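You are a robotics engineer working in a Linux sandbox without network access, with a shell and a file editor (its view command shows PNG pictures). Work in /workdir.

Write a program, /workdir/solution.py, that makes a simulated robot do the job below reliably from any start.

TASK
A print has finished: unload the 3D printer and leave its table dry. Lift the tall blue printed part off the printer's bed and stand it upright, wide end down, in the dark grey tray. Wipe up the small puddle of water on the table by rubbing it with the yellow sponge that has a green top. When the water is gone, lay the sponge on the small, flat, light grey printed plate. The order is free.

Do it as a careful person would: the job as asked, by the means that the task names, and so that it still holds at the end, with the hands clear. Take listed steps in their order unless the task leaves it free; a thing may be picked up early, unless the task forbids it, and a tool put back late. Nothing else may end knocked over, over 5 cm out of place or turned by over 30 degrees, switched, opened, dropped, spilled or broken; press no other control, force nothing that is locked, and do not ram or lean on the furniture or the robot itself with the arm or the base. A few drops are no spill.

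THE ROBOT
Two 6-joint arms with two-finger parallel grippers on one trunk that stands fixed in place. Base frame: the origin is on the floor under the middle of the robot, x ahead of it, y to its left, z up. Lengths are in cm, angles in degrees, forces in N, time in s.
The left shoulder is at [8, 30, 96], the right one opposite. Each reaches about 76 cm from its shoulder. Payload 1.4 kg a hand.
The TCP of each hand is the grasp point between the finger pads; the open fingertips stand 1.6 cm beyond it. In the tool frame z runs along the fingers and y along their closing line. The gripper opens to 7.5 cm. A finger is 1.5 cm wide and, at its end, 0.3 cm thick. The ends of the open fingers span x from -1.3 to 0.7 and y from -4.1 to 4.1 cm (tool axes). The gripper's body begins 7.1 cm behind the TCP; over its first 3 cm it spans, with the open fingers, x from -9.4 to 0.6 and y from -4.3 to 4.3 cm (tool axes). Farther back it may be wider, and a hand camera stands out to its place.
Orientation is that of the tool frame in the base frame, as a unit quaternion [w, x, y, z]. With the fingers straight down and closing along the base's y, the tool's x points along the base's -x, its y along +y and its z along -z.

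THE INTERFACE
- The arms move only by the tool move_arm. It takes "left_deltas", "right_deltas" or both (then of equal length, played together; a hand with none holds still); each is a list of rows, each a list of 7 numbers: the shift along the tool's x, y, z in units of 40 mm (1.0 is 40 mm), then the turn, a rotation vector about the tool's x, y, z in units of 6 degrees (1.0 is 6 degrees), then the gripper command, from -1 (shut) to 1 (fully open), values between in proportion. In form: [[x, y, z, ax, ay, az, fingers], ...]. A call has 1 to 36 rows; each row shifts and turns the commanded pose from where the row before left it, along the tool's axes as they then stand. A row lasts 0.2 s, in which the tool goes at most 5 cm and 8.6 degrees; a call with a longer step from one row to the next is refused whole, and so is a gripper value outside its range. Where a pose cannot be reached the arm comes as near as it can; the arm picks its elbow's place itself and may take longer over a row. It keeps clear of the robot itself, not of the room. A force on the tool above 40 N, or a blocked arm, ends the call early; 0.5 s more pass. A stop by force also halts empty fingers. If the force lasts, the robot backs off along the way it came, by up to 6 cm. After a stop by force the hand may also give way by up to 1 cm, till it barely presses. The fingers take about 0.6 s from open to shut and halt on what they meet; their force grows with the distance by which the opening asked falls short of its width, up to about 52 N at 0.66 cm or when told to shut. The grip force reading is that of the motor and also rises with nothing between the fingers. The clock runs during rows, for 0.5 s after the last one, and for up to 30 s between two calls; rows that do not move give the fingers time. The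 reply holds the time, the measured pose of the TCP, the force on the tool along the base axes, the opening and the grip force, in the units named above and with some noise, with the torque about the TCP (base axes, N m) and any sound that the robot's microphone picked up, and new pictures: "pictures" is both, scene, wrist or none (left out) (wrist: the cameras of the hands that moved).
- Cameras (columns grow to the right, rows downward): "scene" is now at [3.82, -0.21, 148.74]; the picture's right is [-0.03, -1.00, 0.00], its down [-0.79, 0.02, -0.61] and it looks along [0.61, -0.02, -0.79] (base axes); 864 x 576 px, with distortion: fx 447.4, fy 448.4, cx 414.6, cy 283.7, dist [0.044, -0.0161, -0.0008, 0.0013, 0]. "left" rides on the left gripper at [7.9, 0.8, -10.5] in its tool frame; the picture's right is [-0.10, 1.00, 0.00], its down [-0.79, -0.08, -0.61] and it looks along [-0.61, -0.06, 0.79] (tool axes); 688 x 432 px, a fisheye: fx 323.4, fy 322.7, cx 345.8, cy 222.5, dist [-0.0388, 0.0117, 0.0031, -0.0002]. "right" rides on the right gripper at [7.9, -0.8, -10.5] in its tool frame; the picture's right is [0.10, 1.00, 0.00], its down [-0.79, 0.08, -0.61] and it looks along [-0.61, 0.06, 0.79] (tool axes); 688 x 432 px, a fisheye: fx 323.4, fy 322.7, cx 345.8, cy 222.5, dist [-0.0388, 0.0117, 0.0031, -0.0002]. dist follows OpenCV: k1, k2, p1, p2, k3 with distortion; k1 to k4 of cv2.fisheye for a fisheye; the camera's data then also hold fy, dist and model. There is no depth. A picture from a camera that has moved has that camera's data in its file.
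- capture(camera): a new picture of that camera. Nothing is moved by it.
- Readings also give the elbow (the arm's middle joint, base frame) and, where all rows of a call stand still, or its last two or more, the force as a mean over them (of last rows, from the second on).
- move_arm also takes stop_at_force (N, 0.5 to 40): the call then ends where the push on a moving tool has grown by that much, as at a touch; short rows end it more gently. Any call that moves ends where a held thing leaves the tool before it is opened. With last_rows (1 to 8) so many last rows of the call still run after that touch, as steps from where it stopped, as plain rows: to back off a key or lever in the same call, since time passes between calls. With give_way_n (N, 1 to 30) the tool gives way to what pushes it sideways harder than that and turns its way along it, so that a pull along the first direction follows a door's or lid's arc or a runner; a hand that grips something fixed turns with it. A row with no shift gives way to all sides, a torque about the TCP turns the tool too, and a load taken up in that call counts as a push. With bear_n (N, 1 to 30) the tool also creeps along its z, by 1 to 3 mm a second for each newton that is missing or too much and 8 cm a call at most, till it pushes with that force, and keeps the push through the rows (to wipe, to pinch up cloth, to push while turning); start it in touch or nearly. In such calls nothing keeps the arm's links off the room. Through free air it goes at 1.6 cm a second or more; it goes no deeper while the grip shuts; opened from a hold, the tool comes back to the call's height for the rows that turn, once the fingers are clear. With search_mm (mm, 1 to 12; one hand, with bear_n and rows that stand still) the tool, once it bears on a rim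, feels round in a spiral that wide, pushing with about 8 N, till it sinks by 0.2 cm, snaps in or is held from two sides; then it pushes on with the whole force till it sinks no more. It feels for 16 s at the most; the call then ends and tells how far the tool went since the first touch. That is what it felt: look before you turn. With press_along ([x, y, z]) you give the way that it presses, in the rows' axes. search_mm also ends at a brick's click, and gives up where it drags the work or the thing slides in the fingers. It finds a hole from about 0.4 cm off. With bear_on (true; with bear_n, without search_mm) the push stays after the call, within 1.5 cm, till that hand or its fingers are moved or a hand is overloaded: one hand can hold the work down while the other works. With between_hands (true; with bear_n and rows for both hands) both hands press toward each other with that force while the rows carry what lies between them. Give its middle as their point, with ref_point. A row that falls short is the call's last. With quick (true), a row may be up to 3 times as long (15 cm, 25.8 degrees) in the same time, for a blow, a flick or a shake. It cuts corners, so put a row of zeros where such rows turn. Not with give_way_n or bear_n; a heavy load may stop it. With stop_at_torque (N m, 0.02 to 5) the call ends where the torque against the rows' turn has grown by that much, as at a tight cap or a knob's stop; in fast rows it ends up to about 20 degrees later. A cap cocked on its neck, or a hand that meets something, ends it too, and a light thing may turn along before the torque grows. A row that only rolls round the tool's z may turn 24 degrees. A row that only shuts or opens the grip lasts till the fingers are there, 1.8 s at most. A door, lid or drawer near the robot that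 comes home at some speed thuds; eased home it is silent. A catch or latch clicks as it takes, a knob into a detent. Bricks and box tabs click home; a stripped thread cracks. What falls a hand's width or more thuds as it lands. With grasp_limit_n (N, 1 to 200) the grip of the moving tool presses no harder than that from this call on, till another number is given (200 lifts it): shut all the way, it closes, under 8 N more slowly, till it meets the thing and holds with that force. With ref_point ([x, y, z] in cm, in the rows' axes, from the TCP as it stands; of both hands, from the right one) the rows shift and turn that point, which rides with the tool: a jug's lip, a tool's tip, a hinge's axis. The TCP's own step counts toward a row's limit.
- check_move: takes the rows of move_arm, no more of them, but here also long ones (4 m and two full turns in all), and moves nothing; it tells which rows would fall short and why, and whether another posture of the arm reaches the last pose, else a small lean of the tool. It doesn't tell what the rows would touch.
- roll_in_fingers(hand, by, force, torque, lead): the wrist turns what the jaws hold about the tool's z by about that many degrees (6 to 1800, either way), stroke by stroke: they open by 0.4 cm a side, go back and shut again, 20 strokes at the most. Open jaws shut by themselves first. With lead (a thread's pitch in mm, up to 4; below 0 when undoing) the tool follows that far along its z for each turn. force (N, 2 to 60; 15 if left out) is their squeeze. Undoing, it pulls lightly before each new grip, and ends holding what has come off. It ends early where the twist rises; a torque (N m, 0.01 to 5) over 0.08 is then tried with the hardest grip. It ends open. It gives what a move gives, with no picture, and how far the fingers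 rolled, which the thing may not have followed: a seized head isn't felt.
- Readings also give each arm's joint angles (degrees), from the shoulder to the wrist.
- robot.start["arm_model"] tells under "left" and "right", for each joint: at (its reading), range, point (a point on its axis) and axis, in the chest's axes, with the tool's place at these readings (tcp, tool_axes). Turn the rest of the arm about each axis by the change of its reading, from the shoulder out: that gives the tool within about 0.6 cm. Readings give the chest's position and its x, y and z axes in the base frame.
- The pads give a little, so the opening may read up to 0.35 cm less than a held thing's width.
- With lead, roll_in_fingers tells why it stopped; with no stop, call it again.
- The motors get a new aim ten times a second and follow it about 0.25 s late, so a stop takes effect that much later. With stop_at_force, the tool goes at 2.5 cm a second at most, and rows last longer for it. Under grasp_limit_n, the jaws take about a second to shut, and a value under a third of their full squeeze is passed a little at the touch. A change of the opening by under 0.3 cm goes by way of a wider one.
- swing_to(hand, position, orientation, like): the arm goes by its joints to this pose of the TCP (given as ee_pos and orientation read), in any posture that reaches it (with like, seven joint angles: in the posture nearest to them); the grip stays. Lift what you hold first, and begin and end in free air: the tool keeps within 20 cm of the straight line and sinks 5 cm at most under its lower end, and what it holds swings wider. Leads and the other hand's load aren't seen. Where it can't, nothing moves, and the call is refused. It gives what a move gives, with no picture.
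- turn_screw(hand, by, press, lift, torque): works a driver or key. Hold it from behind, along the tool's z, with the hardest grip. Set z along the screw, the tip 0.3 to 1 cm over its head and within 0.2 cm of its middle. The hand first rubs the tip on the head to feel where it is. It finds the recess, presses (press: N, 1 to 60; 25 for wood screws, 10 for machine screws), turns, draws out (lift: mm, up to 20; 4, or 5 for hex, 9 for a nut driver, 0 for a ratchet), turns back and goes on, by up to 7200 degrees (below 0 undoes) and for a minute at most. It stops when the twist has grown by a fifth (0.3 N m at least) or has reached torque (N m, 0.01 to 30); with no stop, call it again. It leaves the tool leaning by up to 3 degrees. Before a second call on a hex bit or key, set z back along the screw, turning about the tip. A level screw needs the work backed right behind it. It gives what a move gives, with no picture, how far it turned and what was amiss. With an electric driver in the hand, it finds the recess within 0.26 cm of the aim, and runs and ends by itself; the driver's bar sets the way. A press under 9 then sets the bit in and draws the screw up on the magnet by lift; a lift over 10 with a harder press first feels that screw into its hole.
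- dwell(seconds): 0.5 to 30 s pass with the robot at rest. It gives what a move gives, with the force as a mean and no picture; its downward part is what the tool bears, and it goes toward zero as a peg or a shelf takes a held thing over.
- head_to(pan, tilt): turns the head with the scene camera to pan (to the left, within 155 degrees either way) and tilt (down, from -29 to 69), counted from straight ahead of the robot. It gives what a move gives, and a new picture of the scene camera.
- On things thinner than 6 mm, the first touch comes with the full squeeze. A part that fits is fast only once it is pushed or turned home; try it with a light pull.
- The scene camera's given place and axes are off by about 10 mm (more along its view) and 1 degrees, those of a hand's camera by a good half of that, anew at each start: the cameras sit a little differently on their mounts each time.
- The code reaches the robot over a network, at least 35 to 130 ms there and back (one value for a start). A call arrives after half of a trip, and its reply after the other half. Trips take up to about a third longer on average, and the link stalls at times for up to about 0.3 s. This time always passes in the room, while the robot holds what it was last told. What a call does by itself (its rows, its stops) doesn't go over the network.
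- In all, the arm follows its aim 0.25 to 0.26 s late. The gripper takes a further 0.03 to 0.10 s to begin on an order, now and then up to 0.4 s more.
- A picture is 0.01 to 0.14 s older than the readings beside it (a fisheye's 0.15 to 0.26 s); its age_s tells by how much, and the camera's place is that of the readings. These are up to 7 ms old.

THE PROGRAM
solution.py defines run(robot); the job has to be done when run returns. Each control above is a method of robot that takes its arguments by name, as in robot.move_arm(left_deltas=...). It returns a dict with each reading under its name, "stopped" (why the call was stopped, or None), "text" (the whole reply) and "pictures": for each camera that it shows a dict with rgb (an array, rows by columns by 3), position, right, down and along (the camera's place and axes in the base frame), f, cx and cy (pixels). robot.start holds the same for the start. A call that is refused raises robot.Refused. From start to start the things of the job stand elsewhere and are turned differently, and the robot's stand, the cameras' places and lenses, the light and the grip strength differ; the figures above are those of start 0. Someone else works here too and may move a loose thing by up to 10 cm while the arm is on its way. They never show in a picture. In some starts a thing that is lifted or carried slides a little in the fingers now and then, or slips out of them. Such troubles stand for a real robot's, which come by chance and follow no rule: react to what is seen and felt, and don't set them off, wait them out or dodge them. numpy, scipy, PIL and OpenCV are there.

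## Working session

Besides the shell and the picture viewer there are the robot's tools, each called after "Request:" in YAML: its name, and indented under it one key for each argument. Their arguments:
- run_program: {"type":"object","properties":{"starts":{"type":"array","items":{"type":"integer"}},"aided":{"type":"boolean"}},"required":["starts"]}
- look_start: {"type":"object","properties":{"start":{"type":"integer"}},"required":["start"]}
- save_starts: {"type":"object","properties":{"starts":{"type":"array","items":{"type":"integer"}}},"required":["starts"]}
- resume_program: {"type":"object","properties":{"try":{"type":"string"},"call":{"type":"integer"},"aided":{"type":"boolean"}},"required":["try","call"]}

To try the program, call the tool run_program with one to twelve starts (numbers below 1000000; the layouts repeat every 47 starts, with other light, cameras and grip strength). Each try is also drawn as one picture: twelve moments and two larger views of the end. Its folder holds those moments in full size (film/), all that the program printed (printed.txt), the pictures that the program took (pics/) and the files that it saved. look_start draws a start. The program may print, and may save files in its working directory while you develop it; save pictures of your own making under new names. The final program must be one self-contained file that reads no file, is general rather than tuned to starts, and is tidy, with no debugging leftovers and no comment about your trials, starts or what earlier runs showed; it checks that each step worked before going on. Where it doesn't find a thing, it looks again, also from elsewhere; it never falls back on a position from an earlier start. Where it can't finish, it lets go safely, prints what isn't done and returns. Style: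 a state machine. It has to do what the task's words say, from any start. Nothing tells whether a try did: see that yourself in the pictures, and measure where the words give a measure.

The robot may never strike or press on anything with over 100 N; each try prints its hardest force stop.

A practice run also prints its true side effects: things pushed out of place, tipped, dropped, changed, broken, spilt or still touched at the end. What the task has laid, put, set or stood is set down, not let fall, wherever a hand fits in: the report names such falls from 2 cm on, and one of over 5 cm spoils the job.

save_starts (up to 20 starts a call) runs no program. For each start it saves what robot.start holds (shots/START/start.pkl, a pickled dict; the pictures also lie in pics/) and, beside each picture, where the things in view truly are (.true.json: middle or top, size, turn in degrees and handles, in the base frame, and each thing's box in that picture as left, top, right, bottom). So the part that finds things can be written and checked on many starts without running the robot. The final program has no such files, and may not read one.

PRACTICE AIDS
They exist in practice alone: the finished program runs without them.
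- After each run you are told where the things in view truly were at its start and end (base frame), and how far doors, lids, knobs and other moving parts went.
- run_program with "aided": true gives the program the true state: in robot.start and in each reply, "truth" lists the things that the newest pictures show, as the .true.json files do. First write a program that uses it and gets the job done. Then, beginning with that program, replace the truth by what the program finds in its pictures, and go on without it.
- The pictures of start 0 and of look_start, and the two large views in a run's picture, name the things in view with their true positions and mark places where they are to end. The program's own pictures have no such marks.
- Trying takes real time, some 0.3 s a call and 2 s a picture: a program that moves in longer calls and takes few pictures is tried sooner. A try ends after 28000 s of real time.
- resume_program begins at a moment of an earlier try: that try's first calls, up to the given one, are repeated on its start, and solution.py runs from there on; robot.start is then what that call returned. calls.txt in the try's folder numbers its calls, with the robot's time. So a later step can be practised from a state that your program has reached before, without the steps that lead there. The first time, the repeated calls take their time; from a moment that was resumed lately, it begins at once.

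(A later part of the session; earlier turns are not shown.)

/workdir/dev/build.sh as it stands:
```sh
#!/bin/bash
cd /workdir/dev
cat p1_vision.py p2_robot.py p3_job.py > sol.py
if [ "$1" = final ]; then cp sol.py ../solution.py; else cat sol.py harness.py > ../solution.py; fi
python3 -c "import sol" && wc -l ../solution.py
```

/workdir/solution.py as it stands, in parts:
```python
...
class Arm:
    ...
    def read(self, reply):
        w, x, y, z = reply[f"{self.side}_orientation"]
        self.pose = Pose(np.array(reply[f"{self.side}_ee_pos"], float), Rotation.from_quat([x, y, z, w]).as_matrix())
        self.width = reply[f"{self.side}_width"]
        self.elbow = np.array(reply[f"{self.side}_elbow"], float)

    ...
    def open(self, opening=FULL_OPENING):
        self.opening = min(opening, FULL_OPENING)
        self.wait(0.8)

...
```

Request:
run_program:
  starts: [3,21,40,8,18,261767,489463]
  aided: true

```text
start 3: the program ran to its end; ended at 209 s after 118 calls; force stops 0; side effects: none; picture: runs/059_start3/film.png
truly, at the start (base frame, cm): blue printed part middle [81.0, 23.9, 105.8], turned -90.0 degrees; finished parts tray middle [65.2, 1.6, 91.4], turned 103.0 degrees; sponge middle [56.8, -45.2, 91.6]; grey printed plate middle [51.0, -5.2, 90.7], turned -86.0 degrees; hex key middle [65.0, 34.0, 90.2], turned -78.0 degrees; pliers middle [47.2, 59.9, 90.8], turned -90.0 degrees; scrap tub middle [68.0, -37.0, 93.5], turned -90.0 degrees; printed test cube middle [68.5, 51.0, 91.0], turned 21.0 degrees
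truly, at the end (base frame, cm): blue printed part middle [66.3, -0.6, 97.3], turned -144.0 degrees; finished parts tray middle [65.2, 1.6, 91.4], turned 103.0 degrees; sponge middle [51.0, -5.0, 93.0]; grey printed plate middle [51.0, -5.2, 90.7], turned -87.0 degrees; pliers middle [47.2, 59.9, 90.8], turned -90.0 degrees
truly, parts that move: print bed slides from 0 (shut) to 170 (open) mm: 170 at the start, 170 to 170 on the way, 170 at the end; head cable chain slides from 0 (shut) to 55 (open) mm: 0 at the start, 0 to 0 on the way, 0 at the end; print key slides from 0 (shut) to 3 (open) mm: -0 at the start, -0 to -0 on the way, -0 at the end; heat key slides from 0 (shut) to 3 (open) mm: -0 at the start, -0 to -0 on the way, -0 at the end; printer gantry slides from 0 (shut) to 168 (open) mm: 0 at the start, 0 to 0.1 on the way, 0.1 at the end; bed key slides from 0 (shut) to 3 (open) mm: -0 at the start, -0 to -0 on the way, -0 at the end; printer power switch turns from -14 (shut) to 14 (open) degrees: 14 at the start, 14 to 14 on the way, 14 at the end; bed cable chain slides from 0 (shut) to 85 (open) mm: 85 at the start, 85 to 85 on the way, 85 at the end
blue p [-2.4 -0.6  5.9] 0; sponge [-0.2  0.   2.3] ; part-ok sponge-ok 
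The job is done.

start 21: the program ran to its end; ended at 247 s after 150 calls; force stops 0; side effects: none; picture: runs/059_start21/film.png
truly, at the start (base frame, cm): blue printed part middle [76.0, 33.9, 105.8], turned -90.0 degrees; finished parts tray middle [58.3, 18.0, 91.4], turned -117.0 degrees; sponge middle [40.2, -20.3, 91.6]; grey printed plate middle [35.2, 14.3, 90.7], turned -44.0 degrees; hex key middle [60.0, 44.0, 90.2], turned -78.0 degrees; bed cleaner spray trigger middle [60.5, -56.7, 108.0], turned to -0.0 degrees (shut 0.0, open 20.0); bed cleaner spray middle [62.0, -54.0, 101.2], turned 60.0 degrees; pliers middle [42.2, 69.9, 90.8], turned -90.0 degrees; heat key middle [70.4, 9.3, 103.0], slid to -0.0 (shut 0.0, open 0.3); scrap tub middle [63.0, -27.0, 93.5], turned -90.0 degrees; print key middle [70.4, 9.3, 106.1], slid to -0.0 (shut 0.0, open 0.3)
truly, at the end (base frame, cm): blue printed part middle [59.0, 18.2, 97.3], turned -123.0 degrees; finished parts tray middle [58.3, 18.0, 91.4], turned -117.0 degrees; sponge middle [34.7, 14.7, 93.0]; grey printed plate middle [35.2, 14.4, 90.7], turned -44.0 degrees; pliers middle [42.2, 69.9, 90.8], turned -90.0 degrees; bed cleaner spray trigger middle [60.5, -56.7, 108.0], turned to -0.0 degrees (shut 0.0, open 20.0); hex key middle [60.0, 44.0, 90.2], turned -78.0 degrees; bed cleaner spray middle [62.0, -54.0, 101.2], turned 60.0 degrees; printed gear middle [60.0, 70.0, 90.8], turned -90.0 degrees; printed test cube middle [63.5, 61.0, 91.0], turned 21.0 degrees
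truly, parts that move: bed cleaner spray trigger turns from 0 (shut) to 20 (open) degrees: -0 at the start, -0 to -0 on the way, -0 at the end; heat key slides from 0 (shut) to 3 (open) mm: -0 at the start, -0 to -0 on the way, -0 at the end; print key slides from 0 (shut) to 3 (open) mm: -0 at the start, -0 to -0 on the way, -0 at the end; bed key slides from 0 (shut) to 3 (open) mm: -0 at the start, -0 to -0 on the way, -0 at the end; printer power switch turns from -14 (shut) to 14 (open) degrees: 14 at the start, 14 to 14 on the way, 14 at the end; print bed slides from 0 (shut) to 170 (open) mm: 170 at the start, 170 to 170 on the way, 170 at the end; head cable chain slides from 0 (shut) to 55 (open) mm: 0 at the start, 0 to 0 on the way, 0 at the end; stop key slides from 0 (shut) to 3 (open) mm: -0 at the start, -0 to -0 on the way, -0 at the end
blue p [-0.5  0.5  5.9] 0; sponge [-0.6 -0.1  2.3] ; PREPARE SURVEY APPROACH_PART GRASP_PART LIFT_PART REGRIP_PART GRASP_PART LIFT_PART REGRIP_PART 
MOVED blue printed part [74.7, 33.7, 107.6] -> [75.1, 33.8, 106.0] yaw -96.0 -> -96.0 at #38
 GRASP_PART LIFT_PART REGRIP_PART GRASP_PART LIFT_PART SET_PART SURVEY sponge-ok 
The job is done.

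start 40: the program ran to its end; ended at 194 s after 118 calls; force stops 0; side effects: none; picture: runs/059_start40/film.png
truly, at the start (base frame, cm): blue printed part middle [76.0, 28.9, 105.8], turned -90.0 degrees; finished parts tray middle [60.1, 3.1, 91.4], turned 87.0 degrees; sponge middle [46.7, -32.5, 91.6]; grey printed plate middle [44.4, 0.0, 90.7], turned -37.0 degrees; hex key middle [60.0, 39.0, 90.2], turned -78.0 degrees; pliers middle [42.2, 64.9, 90.8], turned -90.0 degrees; bed cleaner spray trigger middle [60.5, -61.7, 108.0], turned to -0.0 degrees (shut 0.0, open 20.0); bed cleaner spray middle [62.0, -59.0, 101.2], turned 60.0 degrees; scrap tub middle [63.0, -32.0, 93.5], turned -90.0 degrees; printed test cube middle [63.5, 56.0, 91.0], turned 21.0 degrees
truly, at the end (base frame, cm): blue printed part middle [60.8, 3.0, 97.3], turned -132.0 degrees; finished parts tray middle [60.1, 3.1, 91.4], turned 87.0 degrees; sponge middle [44.2, 0.3, 93.0]; grey printed plate middle [44.4, 0.0, 90.7], turned -38.0 degrees; pliers middle [42.2, 64.9, 90.8], turned -90.0 degrees; bed cleaner spray trigger middle [60.5, -61.7, 108.0], turned to -0.0 degrees (shut 0.0, open 20.0); bed cleaner spray middle [62.0, -59.0, 101.2], turned 60.0 degrees; printed gear middle [60.0, 65.0, 90.8], turned -90.0 degrees; hex key middle [60.0, 39.0, 90.2], turned -78.0 degrees; printed test cube middle [63.5, 56.0, 91.0], turned 21.0 degrees
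truly, parts that move: bed cleaner spray trigger turns from 0 (shut) to 20 (open) degrees: -0 at the start, -0 to -0 on the way, -0 at the end; print bed slides from 0 (shut) to 170 (open) mm: 170 at the start, 170 to 170 on the way, 170 at the end; print key slides from 0 (shut) to 3 (open) mm: -0 at the start, -0 to -0 on the way, -0 at the end; heat key slides from 0 (shut) to 3 (open) mm: -0 at the start, -0 to -0 on the way, -0 at the end; bed key slides from 0 (shut) to 3 (open) mm: -0 at the start, -0 to -0 on the way, -0 at the end; printer power switch turns from -14 (shut) to 14 (open) degrees: 14 at the start, 14 to 14 on the way, 14 at the end; stop key slides from 0 (shut) to 3 (open) mm: -0 at the start, -0 to -0 on the way, -0 at the end; head cable chain slides from 0 (shut) to 55 (open) mm: 0 at the start, 0 to 0 on the way, 0 at the end
blue p [-0.1 -0.7  5.9] 0; sponge [-0.3  0.1  2.3] ; part-ok sponge-ok 
The job is done.

start 8: the program ran to its end; ended at 186 s after 110 calls; force stops 0; side effects: none; picture: runs/059_start8/film.png
truly, at the start (base frame, cm): blue printed part middle [76.0, 23.9, 105.8], turned -90.0 degrees; finished parts tray middle [56.2, 7.5, 91.4], turned 97.0 degrees; sponge middle [51.8, -35.9, 91.6]; grey printed plate middle [33.8, -9.1, 90.7], turned 93.0 degrees; hex key middle [60.0, 34.0, 90.2], turned -78.0 degrees; pliers middle [42.2, 59.9, 90.8], turned -90.0 degrees; printed test cube middle [63.5, 51.0, 91.0], turned 21.0 degrees; scrap tub middle [63.0, -37.0, 93.5], turned -90.0 degrees; bed cleaner spray trigger middle [60.5, -66.7, 108.0], turned to -0.0 degrees (shut 0.0, open 20.0); bed cleaner spray middle [62.0, -64.0, 101.2], turned 60.0 degrees; printed gear middle [60.0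, 60.0, 90.8], turned -90.0 degrees
truly, at the end (base frame, cm): blue printed part middle [56.7, 7.6, 97.3], turned -109.0 degrees; finished parts tray middle [56.2, 7.5, 91.4], turned 97.0 degrees; sponge middle [33.9, -8.7, 93.0]; grey printed plate middle [33.8, -9.1, 90.7], turned 93.0 degrees; pliers middle [42.2, 59.9, 90.8], turned -90.0 degrees; printed gear middle [60.0, 60.0, 90.8], turned -90.0 degrees; bed cleaner spray trigger middle [60.5, -66.7, 108.0], turned to -0.0 degrees (shut 0.0, open 20.0); bed cleaner spray middle [62.0, -64.0, 101.2], turned 60.0 degrees; printed test cube middle [63.5, 51.0, 91.0], turned 21.0 degrees; failed print middle [59.1, 77.2, 91.3], turned -16.0 degrees
truly, parts that move: bed cleaner spray trigger turns from 0 (shut) to 20 (open) degrees: -0 at the start, -0 to -0 on the way, -0 at the end; print bed slides from 0 (shut) to 170 (open) mm: 170 at the start, 170 to 170 on the way, 170 at the end; head cable chain slides from 0 (shut) to 55 (open) mm: 0 at the start, 0 to 0 on the way, 0 at the end; printer gantry slides from 0 (shut) to 168 (open) mm: 0 at the start, 0 to 0.1 on the way, 0.1 at the end; print key slides from 0 (shut) to 3 (open) mm: -0 at the start, -0 to -0 on the way, -0 at the end; heat key slides from 0 (shut) to 3 (open) mm: -0 at the start, -0 to -0 on the way, -0 at the end; bed cable chain slides from 0 (shut) to 85 (open) mm: 85 at the start, 85 to 85 on the way, 85 at the end; bed key slides from 0 (shut) to 3 (open) mm: -0 at the start, -0 to -0 on the way, -0 at the end
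blue p [ 0.  -0.5  5.9] 0; sponge [ 0.4 -0.1  2.3] ; part-ok sponge-ok 
The job is done.

start 18: the program ran to its end; ended at 228 s after 136 calls; force stops 0; side effects: none; picture: runs/059_start18/film.png
truly, at the start (base frame, cm): blue printed part middle [81.0, 18.9, 105.8], turned -90.0 degrees; finished parts tray middle [63.1, -10.6, 91.4], turned -169.0 degrees; sponge middle [39.6, -45.2, 91.6]; grey printed plate middle [43.0, -22.4, 90.7], turned 102.0 degrees; pliers middle [47.2, 54.9, 90.8], turned -90.0 degrees; hex key middle [65.0, 29.0, 90.2], turned -78.0 degrees; scrap tub middle [68.0, -42.0, 93.5], turned -90.0 degrees; printed test cube middle [68.5, 46.0, 91.0], turned 21.0 degrees; printed gear middle [65.0, 55.0, 90.8], turned -90.0 degrees
truly, at the end (base frame, cm): blue printed part middle [62.1, -11.1, 97.3], turned -150.0 degrees; finished parts tray middle [63.1, -10.6, 91.4], turned -169.0 degrees; sponge middle [43.2, -21.6, 93.0]; grey printed plate middle [43.0, -22.4, 90.7], turned 102.0 degrees; pliers middle [47.2, 54.9, 90.8], turned -90.0 degrees
truly, parts that move: print bed slides from 0 (shut) to 170 (open) mm: 170 at the start, 170 to 170 on the way, 170 at the end; head cable chain slides from 0 (shut) to 55 (open) mm: 0 at the start, 0 to 0 on the way, 0 at the end; print key slides from 0 (shut) to 3 (open) mm: -0 at the start, -0 to -0 on the way, -0 at the end; heat key slides from 0 (shut) to 3 (open) mm: -0 at the start, -0 to -0 on the way, -0 at the end; printer gantry slides from 0 (shut) to 168 (open) mm: 0 at the start, 0 to 0.1 on the way, 0.1 at the end; bed key slides from 0 (shut) to 3 (open) mm: -0 at the start, -0 to -0 on the way, -0 at the end; printer power switch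 turns from -14 (shut) to 14 (open) degrees: 14 at the start, 14 to 14 on the way, 14 at the end; bed cable chain slides from 0 (shut) to 85 (open) mm: 85 at the start, 85 to 85 on the way, 85 at the end
blue p [1.1 0.3 5.9] 0; sponge [ 0.7 -0.4  2.3] ; part-ok GRASP_SPONGE CHECK_WATER WIPE CHECK_WATER WIPE CHECK_WATER LAY_SPONGE SURVEY 
The job is done.

start 261767: the program ran to its end; ended at 237 s after 139 calls; force stops 0; side effects: none; picture: runs/059_start261767/film.png
truly, at the start (base frame, cm): blue printed part middle [81.0, 23.9, 105.8], turned -90.0 degrees; finished parts tray middle [63.5, -4.2, 91.4], turned -1.0 degrees; sponge middle [51.4, -30.9, 91.6]; grey printed plate middle [44.4, 0.2, 90.7], turned -12.0 degrees; hex key middle [65.0, 34.0, 90.2], turned -78.0 degrees; pliers middle [47.2, 59.9, 90.8], turned -90.0 degrees; scrap tub middle [68.0, -37.0, 93.5], turned -90.0 degrees; printed test cube middle [68.5, 51.0, 91.0], turned 21.0 degrees
truly, at the end (base frame, cm): blue printed part middle [63.5, -3.6, 97.3], turned -142.0 degrees; finished parts tray middle [63.5, -4.2, 91.4], turned -1.0 degrees; sponge middle [44.2, 1.3, 93.0]; grey printed plate middle [44.5, 0.2, 90.7], turned -12.0 degrees; pliers middle [47.2, 59.9, 90.8], turned -90.0 degrees; printed gear middle [65.0, 60.0, 90.8], turned -90.0 degrees
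truly, parts that move: print bed slides from 0 (shut) to 170 (open) mm: 170 at the start, 170 to 170 on the way, 170 at the end; head cable chain slides from 0 (shut) to 55 (open) mm: 0 at the start, 0 to 0 on the way, 0 at the end; print key slides from 0 (shut) to 3 (open) mm: -0 at the start, -0 to -0 on the way, -0 at the end; printer gantry slides from 0 (shut) to 168 (open) mm: 0 at the start, 0 to 0.1 on the way, 0.1 at the end; heat key slides from 0 (shut) to 3 (open) mm: -0 at the start, -0 to -0 on the way, -0 at the end; bed cable chain slides from 0 (shut) to 85 (open) mm: 85 at the start, 85 to 85 on the way, 85 at the end; bed key slides from 0 (shut) to 3 (open) mm: -0 at the start, -0 to -0 on the way, -0 at the end; printer power switch turns from -14 (shut) to 14 (open) degrees: 14 at the start, 14 to 14 on the way, 14 at the end
blue p [-0.   0.6  5.9] 0; sponge [-0.5  1.   2.3] ; part-ok GRASP_SPONGE CHECK_WATER WIPE CHECK_WATER WIPE CHECK_WATER LAY_SPONGE SURVEY 
The job is done.

start 489463: the program ran to its end; ended at 192 s after 118 calls; force stops 0; side effects: none; picture: runs/059_start489463/film.png
truly, at the start (base frame, cm): blue printed part middle [76.0, 33.9, 105.8], turned -90.0 degrees; finished parts tray middle [58.6, 26.1, 91.4], turned -108.0 degrees; sponge middle [48.4, -37.6, 91.6]; grey printed plate middle [40.4, 3.0, 90.7], turned -174.0 degrees; hex key middle [60.0, 44.0, 90.2], turned -78.0 degrees; bed cleaner spray trigger middle [60.5, -56.7, 108.0], turned to -0.0 degrees (shut 0.0, open 20.0); bed cleaner spray middle [62.0, -54.0, 101.2], turned 60.0 degrees; pliers middle [42.2, 69.9, 90.8], turned -90.0 degrees; heat key middle [70.4, 9.3, 103.0], slid to -0.0 (shut 0.0, open 0.3)
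truly, at the end (base frame, cm): blue printed part middle [59.8, 26.2, 97.3], turned -113.0 degrees; finished parts tray middle [58.6, 26.1, 91.4], turned -108.0 degrees; sponge middle [40.6, 3.5, 93.0]; grey printed plate middle [40.4, 3.0, 90.7], turned -174.0 degrees; pliers middle [42.2, 69.9, 90.8], turned -90.0 degrees; bed cleaner spray trigger middle [60.5, -56.7, 108.0], turned to -0.0 degrees (shut 0.0, open 20.0); bed cleaner spray middle [62.0, -54.0, 101.2], turned 60.0 degrees; hex key middle [60.0, 44.0, 90.2], turned -78.0 degrees; printed gear middle [60.0, 70.0, 90.8], turned -90.0 degrees; printed test cube middle [63.5, 61.0, 91.0], turned 21.0 degrees
truly, parts that move: bed cleaner spray trigger turns from 0 (shut) to 20 (open) degrees: -0 at the start, -0 to -0 on the way, -0 at the end; heat key slides from 0 (shut) to 3 (open) mm: -0 at the start, -0 to -0 on the way, -0 at the end; print key slides from 0 (shut) to 3 (open) mm: -0 at the start, -0 to -0 on the way, -0 at the end; bed key slides from 0 (shut) to 3 (open) mm: -0 at the start, -0 to -0 on the way, -0 at the end; printer power switch turns from -14 (shut) to 14 (open) degrees: 14 at the start, 14 to 14 on the way, 14 at the end; print bed slides from 0 (shut) to 170 (open) mm: 170 at the start, 170 to 170 on the way, 170 at the end; head cable chain slides from 0 (shut) to 55 (open) mm: 0 at the start, 0 to 0 on the way, 0 at the end; stop key slides from 0 (shut) to 3 (open) mm: -0 at the start, -0 to -0 on the way, -0 at the end
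blue p [-0.5  1.1  5.9] 0; sponge [-0.3 -0.5  2.3] ; PREPARE SURVEY APPROACH_PART GRASP_PART LIFT_PART REGRIP_PART GRASP_PART LIFT_PART SET_PART SURVEY sponge-ok 
The job is done.
```

```bash
cd /workdir/dev; cp final_v5.py ../solution.py; sed -n '/== GRASP_PART/,/== SET_PART/p' ../runs/059_start21/trace.txt | cut -c1-150 | head -90
```

```text
== GRASP_PART
  #19 t=31.0 l n=11 d=3.2 at=[ 75.5   34.32 110.93] hd=3 lean=84.1 w=7.5 F=[-10.1, -0.8, -3.0]  
  #20 t=31.8 l n=1 d=0.0 at=[ 75.5   34.32 110.95] hd=3 lean=84.2 w=7.5 F=[-8.6, -0.6, -2.9] PIC 
    fit blue part hand: mid [ 75.59  34.1  106.56] yaw -0 tilt [ 0.4 -1.5] agr 0.95/1.00 truth [76.0, 33.9, 105.8] -90.0 0
  #21 t=34.9 l n=8 d=0.0 at=[ 75.53  34.34 110.89] hd=3 lean=83.8 w=3.08 F=[-0.3, 0.0, 0.8]  
    held at [11.21 -0.2   1.4 ] lean 82.7
== LIFT_PART
  #22 t=37.4 l n=8 d=6.1 at=[ 74.41  34.43 114.11] hd=4 lean=85.9 w=3.06 F=[15.2, 0.7, 3.5]  
  #23 t=38.1 l n=1 d=0.0 at=[ 74.41  34.38 114.08] hd=4 lean=85.8 w=3.06 F=[7.4, -0.2, 1.3] PIC 
    fit blue part hand: mid [ 74.81  34.36 106.85] yaw 0 tilt [ 0.3 -3.4] agr 0.96/0.94 truth [75.1, 34.1, 105.8] -92.0 0
    held at [14.02 -0.05  1.85] lean 82.4
== REGRIP_PART
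  #24 t=39.5 l n=2 d=0.3 at=[ 74.45  34.35 114.06] hd=4 lean=85.8 w=3.06 F=[1.7, -0.3, 0.2]  
  #25 t=40.2 l n=1 d=0.0 at=[ 74.45  34.35 114.07] hd=4 lean=85.8 w=3.06 F=[3.2, 0.3, 0.3] PIC 
    release [75.1, 34.1, 105.8] 0 hand [ 74.45  34.35 114.07] hd 4
  #26 t=41.8 l n=4 d=0.0 at=[ 74.5   34.33 114.27] hd=4 lean=86.4 w=4.05 F=[4.5, 0.5, 0.4]  
  #27 t=43.4 l n=4 d=0.0 at=[ 74.45  34.37 114.33] hd=4 lean=86.4 w=7.45 F=[6.2, 0.2, 0.8]  
    held at [14.02 -0.05  1.85] lean 82.4
== GRASP_PART
  #28 t=46.7 l n=13 d=3.6 at=[ 75.1   34.14 113.1 ] hd=3 lean=86.4 w=7.45 F=[-9.1, 0.2, -2.4]  
  #29 t=48.9 l n=8 d=2.3 at=[ 75.55  34.1  111.07] hd=3 lean=84.4 w=7.45 F=[3.9, 0.9, 1.8]  
  #30 t=49.7 l n=1 d=0.0 at=[ 75.56  34.1  111.03] hd=3 lean=84.3 w=7.45 F=[-2.8, -0.7, -1.1] PIC 
    fit blue part hand: mid [ 74.64  34.02 106.56] yaw -0 tilt [ 0.3 -1.4] agr 0.95/1.00 truth [75.1, 34.0, 105.8] -92.0 0
  #31 t=52.2 l n=6 d=1.2 at=[ 74.77  33.9  108.88] hd=3 lean=79.4 w=7.45 F=[-8.7, -0.1, -4.9]  
  #32 t=54.1 l n=7 d=2.0 at=[ 74.41  33.96 110.64] hd=3 lean=80.5 w=7.45 F=[11.5, 0.1, 1.4]  
  #33 t=54.9 l n=1 d=0.0 at=[ 74.42  33.97 110.63] hd=3 lean=80.5 w=7.45 F=[4.7, 0.1, -0.4] PIC 
    fit blue part hand: mid [ 74.66  34.26 106.72] yaw -0 tilt [ 0.3 -1.1] agr 0.95/1.00 truth [75.1, 34.0, 105.8] -92.0 0
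  #34 t=57.8 l n=8 d=0.0 at=[ 74.33  33.93 110.82] hd=3 lean=80.7 w=3.08 F=[-1.2, 0.1, 0.5]  
    held at [10.59  0.32  2.16] lean 79.4
== LIFT_PART
  #35 t=60.0 l n=8 d=6.1 at=[ 72.94  33.89 115.53] hd=3 lean=84.2 w=3.02 F=[2.7, 0.1, -2.3]  
  #36 t=60.7 l n=1 d=0.0 at=[ 72.93  33.89 115.54] hd=3 lean=84.2 w=3.02 F=[2.2, -0.3, -0.6] PIC 
    fit blue part hand: mid [ 74.59  33.94 108.69] yaw -0 tilt [-0.1 -4.5] agr 0.96/0.96 truth [74.8, 33.7, 107.8] -96.0 2
    held at [13.44 -0.09  3.58] lean 79.7
== REGRIP_PART
  #37 t=63.0 l n=7 d=2.1 at=[ 72.92  33.9  115.2 ] hd=3 lean=83.7 w=3.02 F=[-12.4, -1.5, -6.8]  
MOVED blue printed part [74.7, 33.7, 107.6] -> [75.1, 33.8, 106.0] yaw -96.0 -> -96.0 at #38
  #38 t=64.8 l n=6 d=1.8 at=[ 73.52  33.93 113.62] hd=3 lean=82.6 w=3.02 F=[-9.9, 0.0, -4.7]  
  #39 t=65.6 l n=1 d=0.0 at=[ 73.52  33.93 113.63] hd=3 lean=82.7 w=3.02 F=[-8.6, -0.1, -3.9] PIC 
    release [75.1, 33.8, 106.0] 4 hand [ 73.52  33.93 113.63] hd 3
  #40 t=67.0 l n=4 d=0.0 at=[ 73.55  33.89 113.8 ] hd=3 lean=82.9 w=4.03 F=[-7.6, -0.3, -4.1]  
  #41 t=68.6 l n=4 d=0.0 at=[ 73.57  33.92 113.9 ] hd=3 lean=83.1 w=7.5 F=[-6.1, -0.5, -3.3]  
    held at [13.44 -0.09  3.58] lean 79.7
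== GRASP_PART
  #42 t=71.4 l n=11 d=3.0 at=[ 74.37  34.07 112.14] hd=3 lean=82.4 w=7.5 F=[-13.4, -2.0, -4.6]  
  #43 t=72.8 l n=4 d=1.1 at=[ 74.55  34.19 111.41] hd=4 lean=81.5 w=7.5 F=[-1.1, -0.6, 1.0]  
  #44 t=73.6 l n=1 d=0.0 at=[ 74.55  34.19 111.39] hd=4 lean=81.5 w=7.5 F=[-2.7, -0.4, 0.7] PIC 
    fit blue part hand: mid [ 74.75  34.09 106.73] yaw -0 tilt [0.3 2.1] agr 0.95/1.00 truth [75.1, 33.7, 105.9] -96.0 4
  #45 t=76.8 l n=8 d=0.0 at=[ 74.67  34.27 111.13] hd=4 lean=81.3 w=3.08 F=[-1.8, -0.1, -0.3]  
    held at [11.44 -0.05  1.66] lean 83.5
== LIFT_PART
  #46 t=79.0 l n=8 d=6.1 at=[ 73.4   34.08 114.15] hd=4 lean=82.8 w=3.06 F=[14.4, 1.2, 4.2]  
  #47 t=79.8 l n=1 d=0.0 at=[ 73.38  34.18 114.13] hd=4 lean=82.8 w=3.06 F=[7.7, 0.6, 1.3] PIC 
    fit blue part hand: mid [ 74.48  34.19 107.45] yaw 0 tilt [ 0.  -1.2] agr 0.97/0.96 truth [74.7, 33.9, 106.5] -97.0 3
    held at [13.32 -0.06  2.93] lean 81.6
== REGRIP_PART
  #48 t=81.3 l n=3 d=0.7 at=[ 73.42  34.21 114.21] hd=4 lean=83.1 w=3.06 F=[-5.1, -1.3, -3.4]  
  #49 t=82.4 l n=3 d=0.8 at=[ 73.37  34.2  114.11] hd=4 lean=82.8 w=3.06 F=[-4.5, -0.7, -1.7]  
  #50 t=83.6 l n=3 d=0.7 at=[ 73.5   34.02 113.77] hd=4 lean=82.4 w=3.06 F=[-5.3, 0.6, -1.3]  
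  #51 t=84.4 l n=1 d=0.0 at=[ 73.47  34.15 113.79] hd=4 lean=82.4 w=3.06 F=[-6.5, -0.2, -3.2] PIC 
    release [74.8, 33.9, 106.3] 4 hand [ 73.47  34.15 113.79] hd 4
  #52 t=86.0 l n=4 d=0.0 at=[ 73.51  34.2  113.85] hd=4 lean=82.5 w=4.05 F=[-5.7, -1.0, -2.1]  
  #53 t=87.6 l n=4 d=0.0 at=[ 73.58  34.17 114.08] hd=4 lean=83.1 w=7.45 F=[-2.6, -0.7, -1.1]  
    held at [13.32 -0.06  2.93] lean 81.6
== GRASP_PART
  #54 t=90.5 l n=11 d=3.3 at=[ 74.72  34.08 111.84] hd=4 lean=82.6 w=7.45 F=[-7.2, -1.0, -1.9]  
  #55 t=91.6 l n=3 d=0.8 at=[ 74.84  34.04 111.17] hd=3 lean=82.4 w=7.45 F=[0.5, 0.0, 1.9]  
  #56 t=92.4 l n=1 d=0.0 at=[ 74.84  34.04 111.16] hd=3 lean=82.4 w=7.45 F=[1.3, 0.3, 0.9] PIC 
    fit blue part hand: mid [ 74.32  34.08 106.77] yaw -0 tilt [0.2 2.8] agr 0.95/1.00 truth [74.8, 33.9, 105.9] -97.0 4
  #57 t=95.4 l n=8 d=0.0 at=[ 74.84  34.07 110.69] hd=3 lean=82.0 w=3.02 F=[-3.8, -0.4, 0.5]  
    held at [11.3   0.12  0.65] lean 85.2
== LIFT_PART
  #58 t=97.6 l n=8 d=6.1 at=[ 73.91  34.05 113.67] hd=3 lean=83.8 w=3.02 F=[2.5, 0.5, -2.0]  
  #59 t=98.3 l n=1 d=0.0 at=[ 73.91  34.05 113.67] hd=3 lean=83.8 w=3.02 F=[2.9, -0.4, -1.5] PIC 
    fit blue part hand: mid [ 73.54  34.03 109.77] yaw -0 tilt [0.7 1.4] agr 0.97/0.89 truth [74.0, 33.8, 108.7] -97.0 2
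  #60 t=100.5 l n=6 d=4.7 at=[ 72.26  33.93 118.49] hd=3 lean=88.1 w=3.02 F=[3.9, -0.4, 0.1]  
  #61 t=101.3 l n=1 d=0.0 at=[ 72.26  33.93 118.5 ] hd=3 lean=88.1 w=3.02 F=[4.8, 0.3, -0.3] PIC 
    fit blue part hand: mid [ 72.15  33.95 114.55] yaw 0 tilt [ 0.7 -1.8] agr 0.92/0.90 truth [72.7, 33.7, 113.5] -97.0 2
  #62 t=103.0 l n=3 d=1.8 at=[ 70.84  33.84 119.9 ] hd=3 lean=88.4 w=3.02 F=[7.7, -0.2, 3.3]  
  #63 t=106.1 l n=13 d=10.0 at=[ 60.59  33.21 120.75] hd=3 lean=88.2 w=3.02 F=[5.8, 1.0, 2.6]  
    held at [10.84  0.09  0.47] lean 86.3
== SET_PART
```

```bash
cd /workdir/dev; ./build.sh final; cp ../solution.py final_v6.py; for k in 1 2 3; do cp p${k}_*.py p$k.v6; done
python3 - <<'EOF'
import ast,re,collections
s=open('/workdir/solution.py').read();t=ast.parse(s)
names=collections.Counter(re.findall(r'[A-Za-z_]\w*',s))
defs=[n.name for n in ast.walk(t) if isinstance(n,(ast.FunctionDef,ast.ClassDef))]
defs+=[x.id for n in t.body if isinstance(n,ast.Assign) for tg in n.targets for x in ast.walk(tg) if isinstance(x,ast.Name)]
print('used once:',[d for d in defs if names[d]==1])
print('long lines:',[i+1 for i,l in enumerate(s.split('\n')) if len(l)>120])
print([l.strip() for l in s.split('\n') if re.search(r'print\(|open\(.[a-z/]|pickle|truth|trial|\brun \d|start \d',l)])
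EOF
ls /workdir/runs | grep -E "239539|858725|678318|75394|215683|209455|185917|576711|772229|750042|350510|429341|606085|713156|168305|221947|575001|671899|595178|539993|521477|227195|648229|541983"
```

```text
1654 ../solution.py
used once: ['__matmul__', 'prepare', 'survey', 'approach_part', 'grasp_part', 'fetch_part', 'lift_part', 'regrip_part', 'pick_up_part', 'turn_part', 'set_part', 'tip_sponge', 'grasp_sponge', 'check_water', 'lay_sponge', 'recover', 'put_down']
long lines: []
['def open(self, opening=FULL_OPENING):', 'self.open(self.width + 1.0)', 'print(f"{state.name} failed: {trouble}")', 'print("Not done: " + "; ".join(self.undone) + "." if self.undone else "The job is done.")', 'print("The sponge has caught on a finger.")', 'print("The blue part has fallen over where the hand cannot get at it.")', 'print("The blue part was not seen to come up.")']
```

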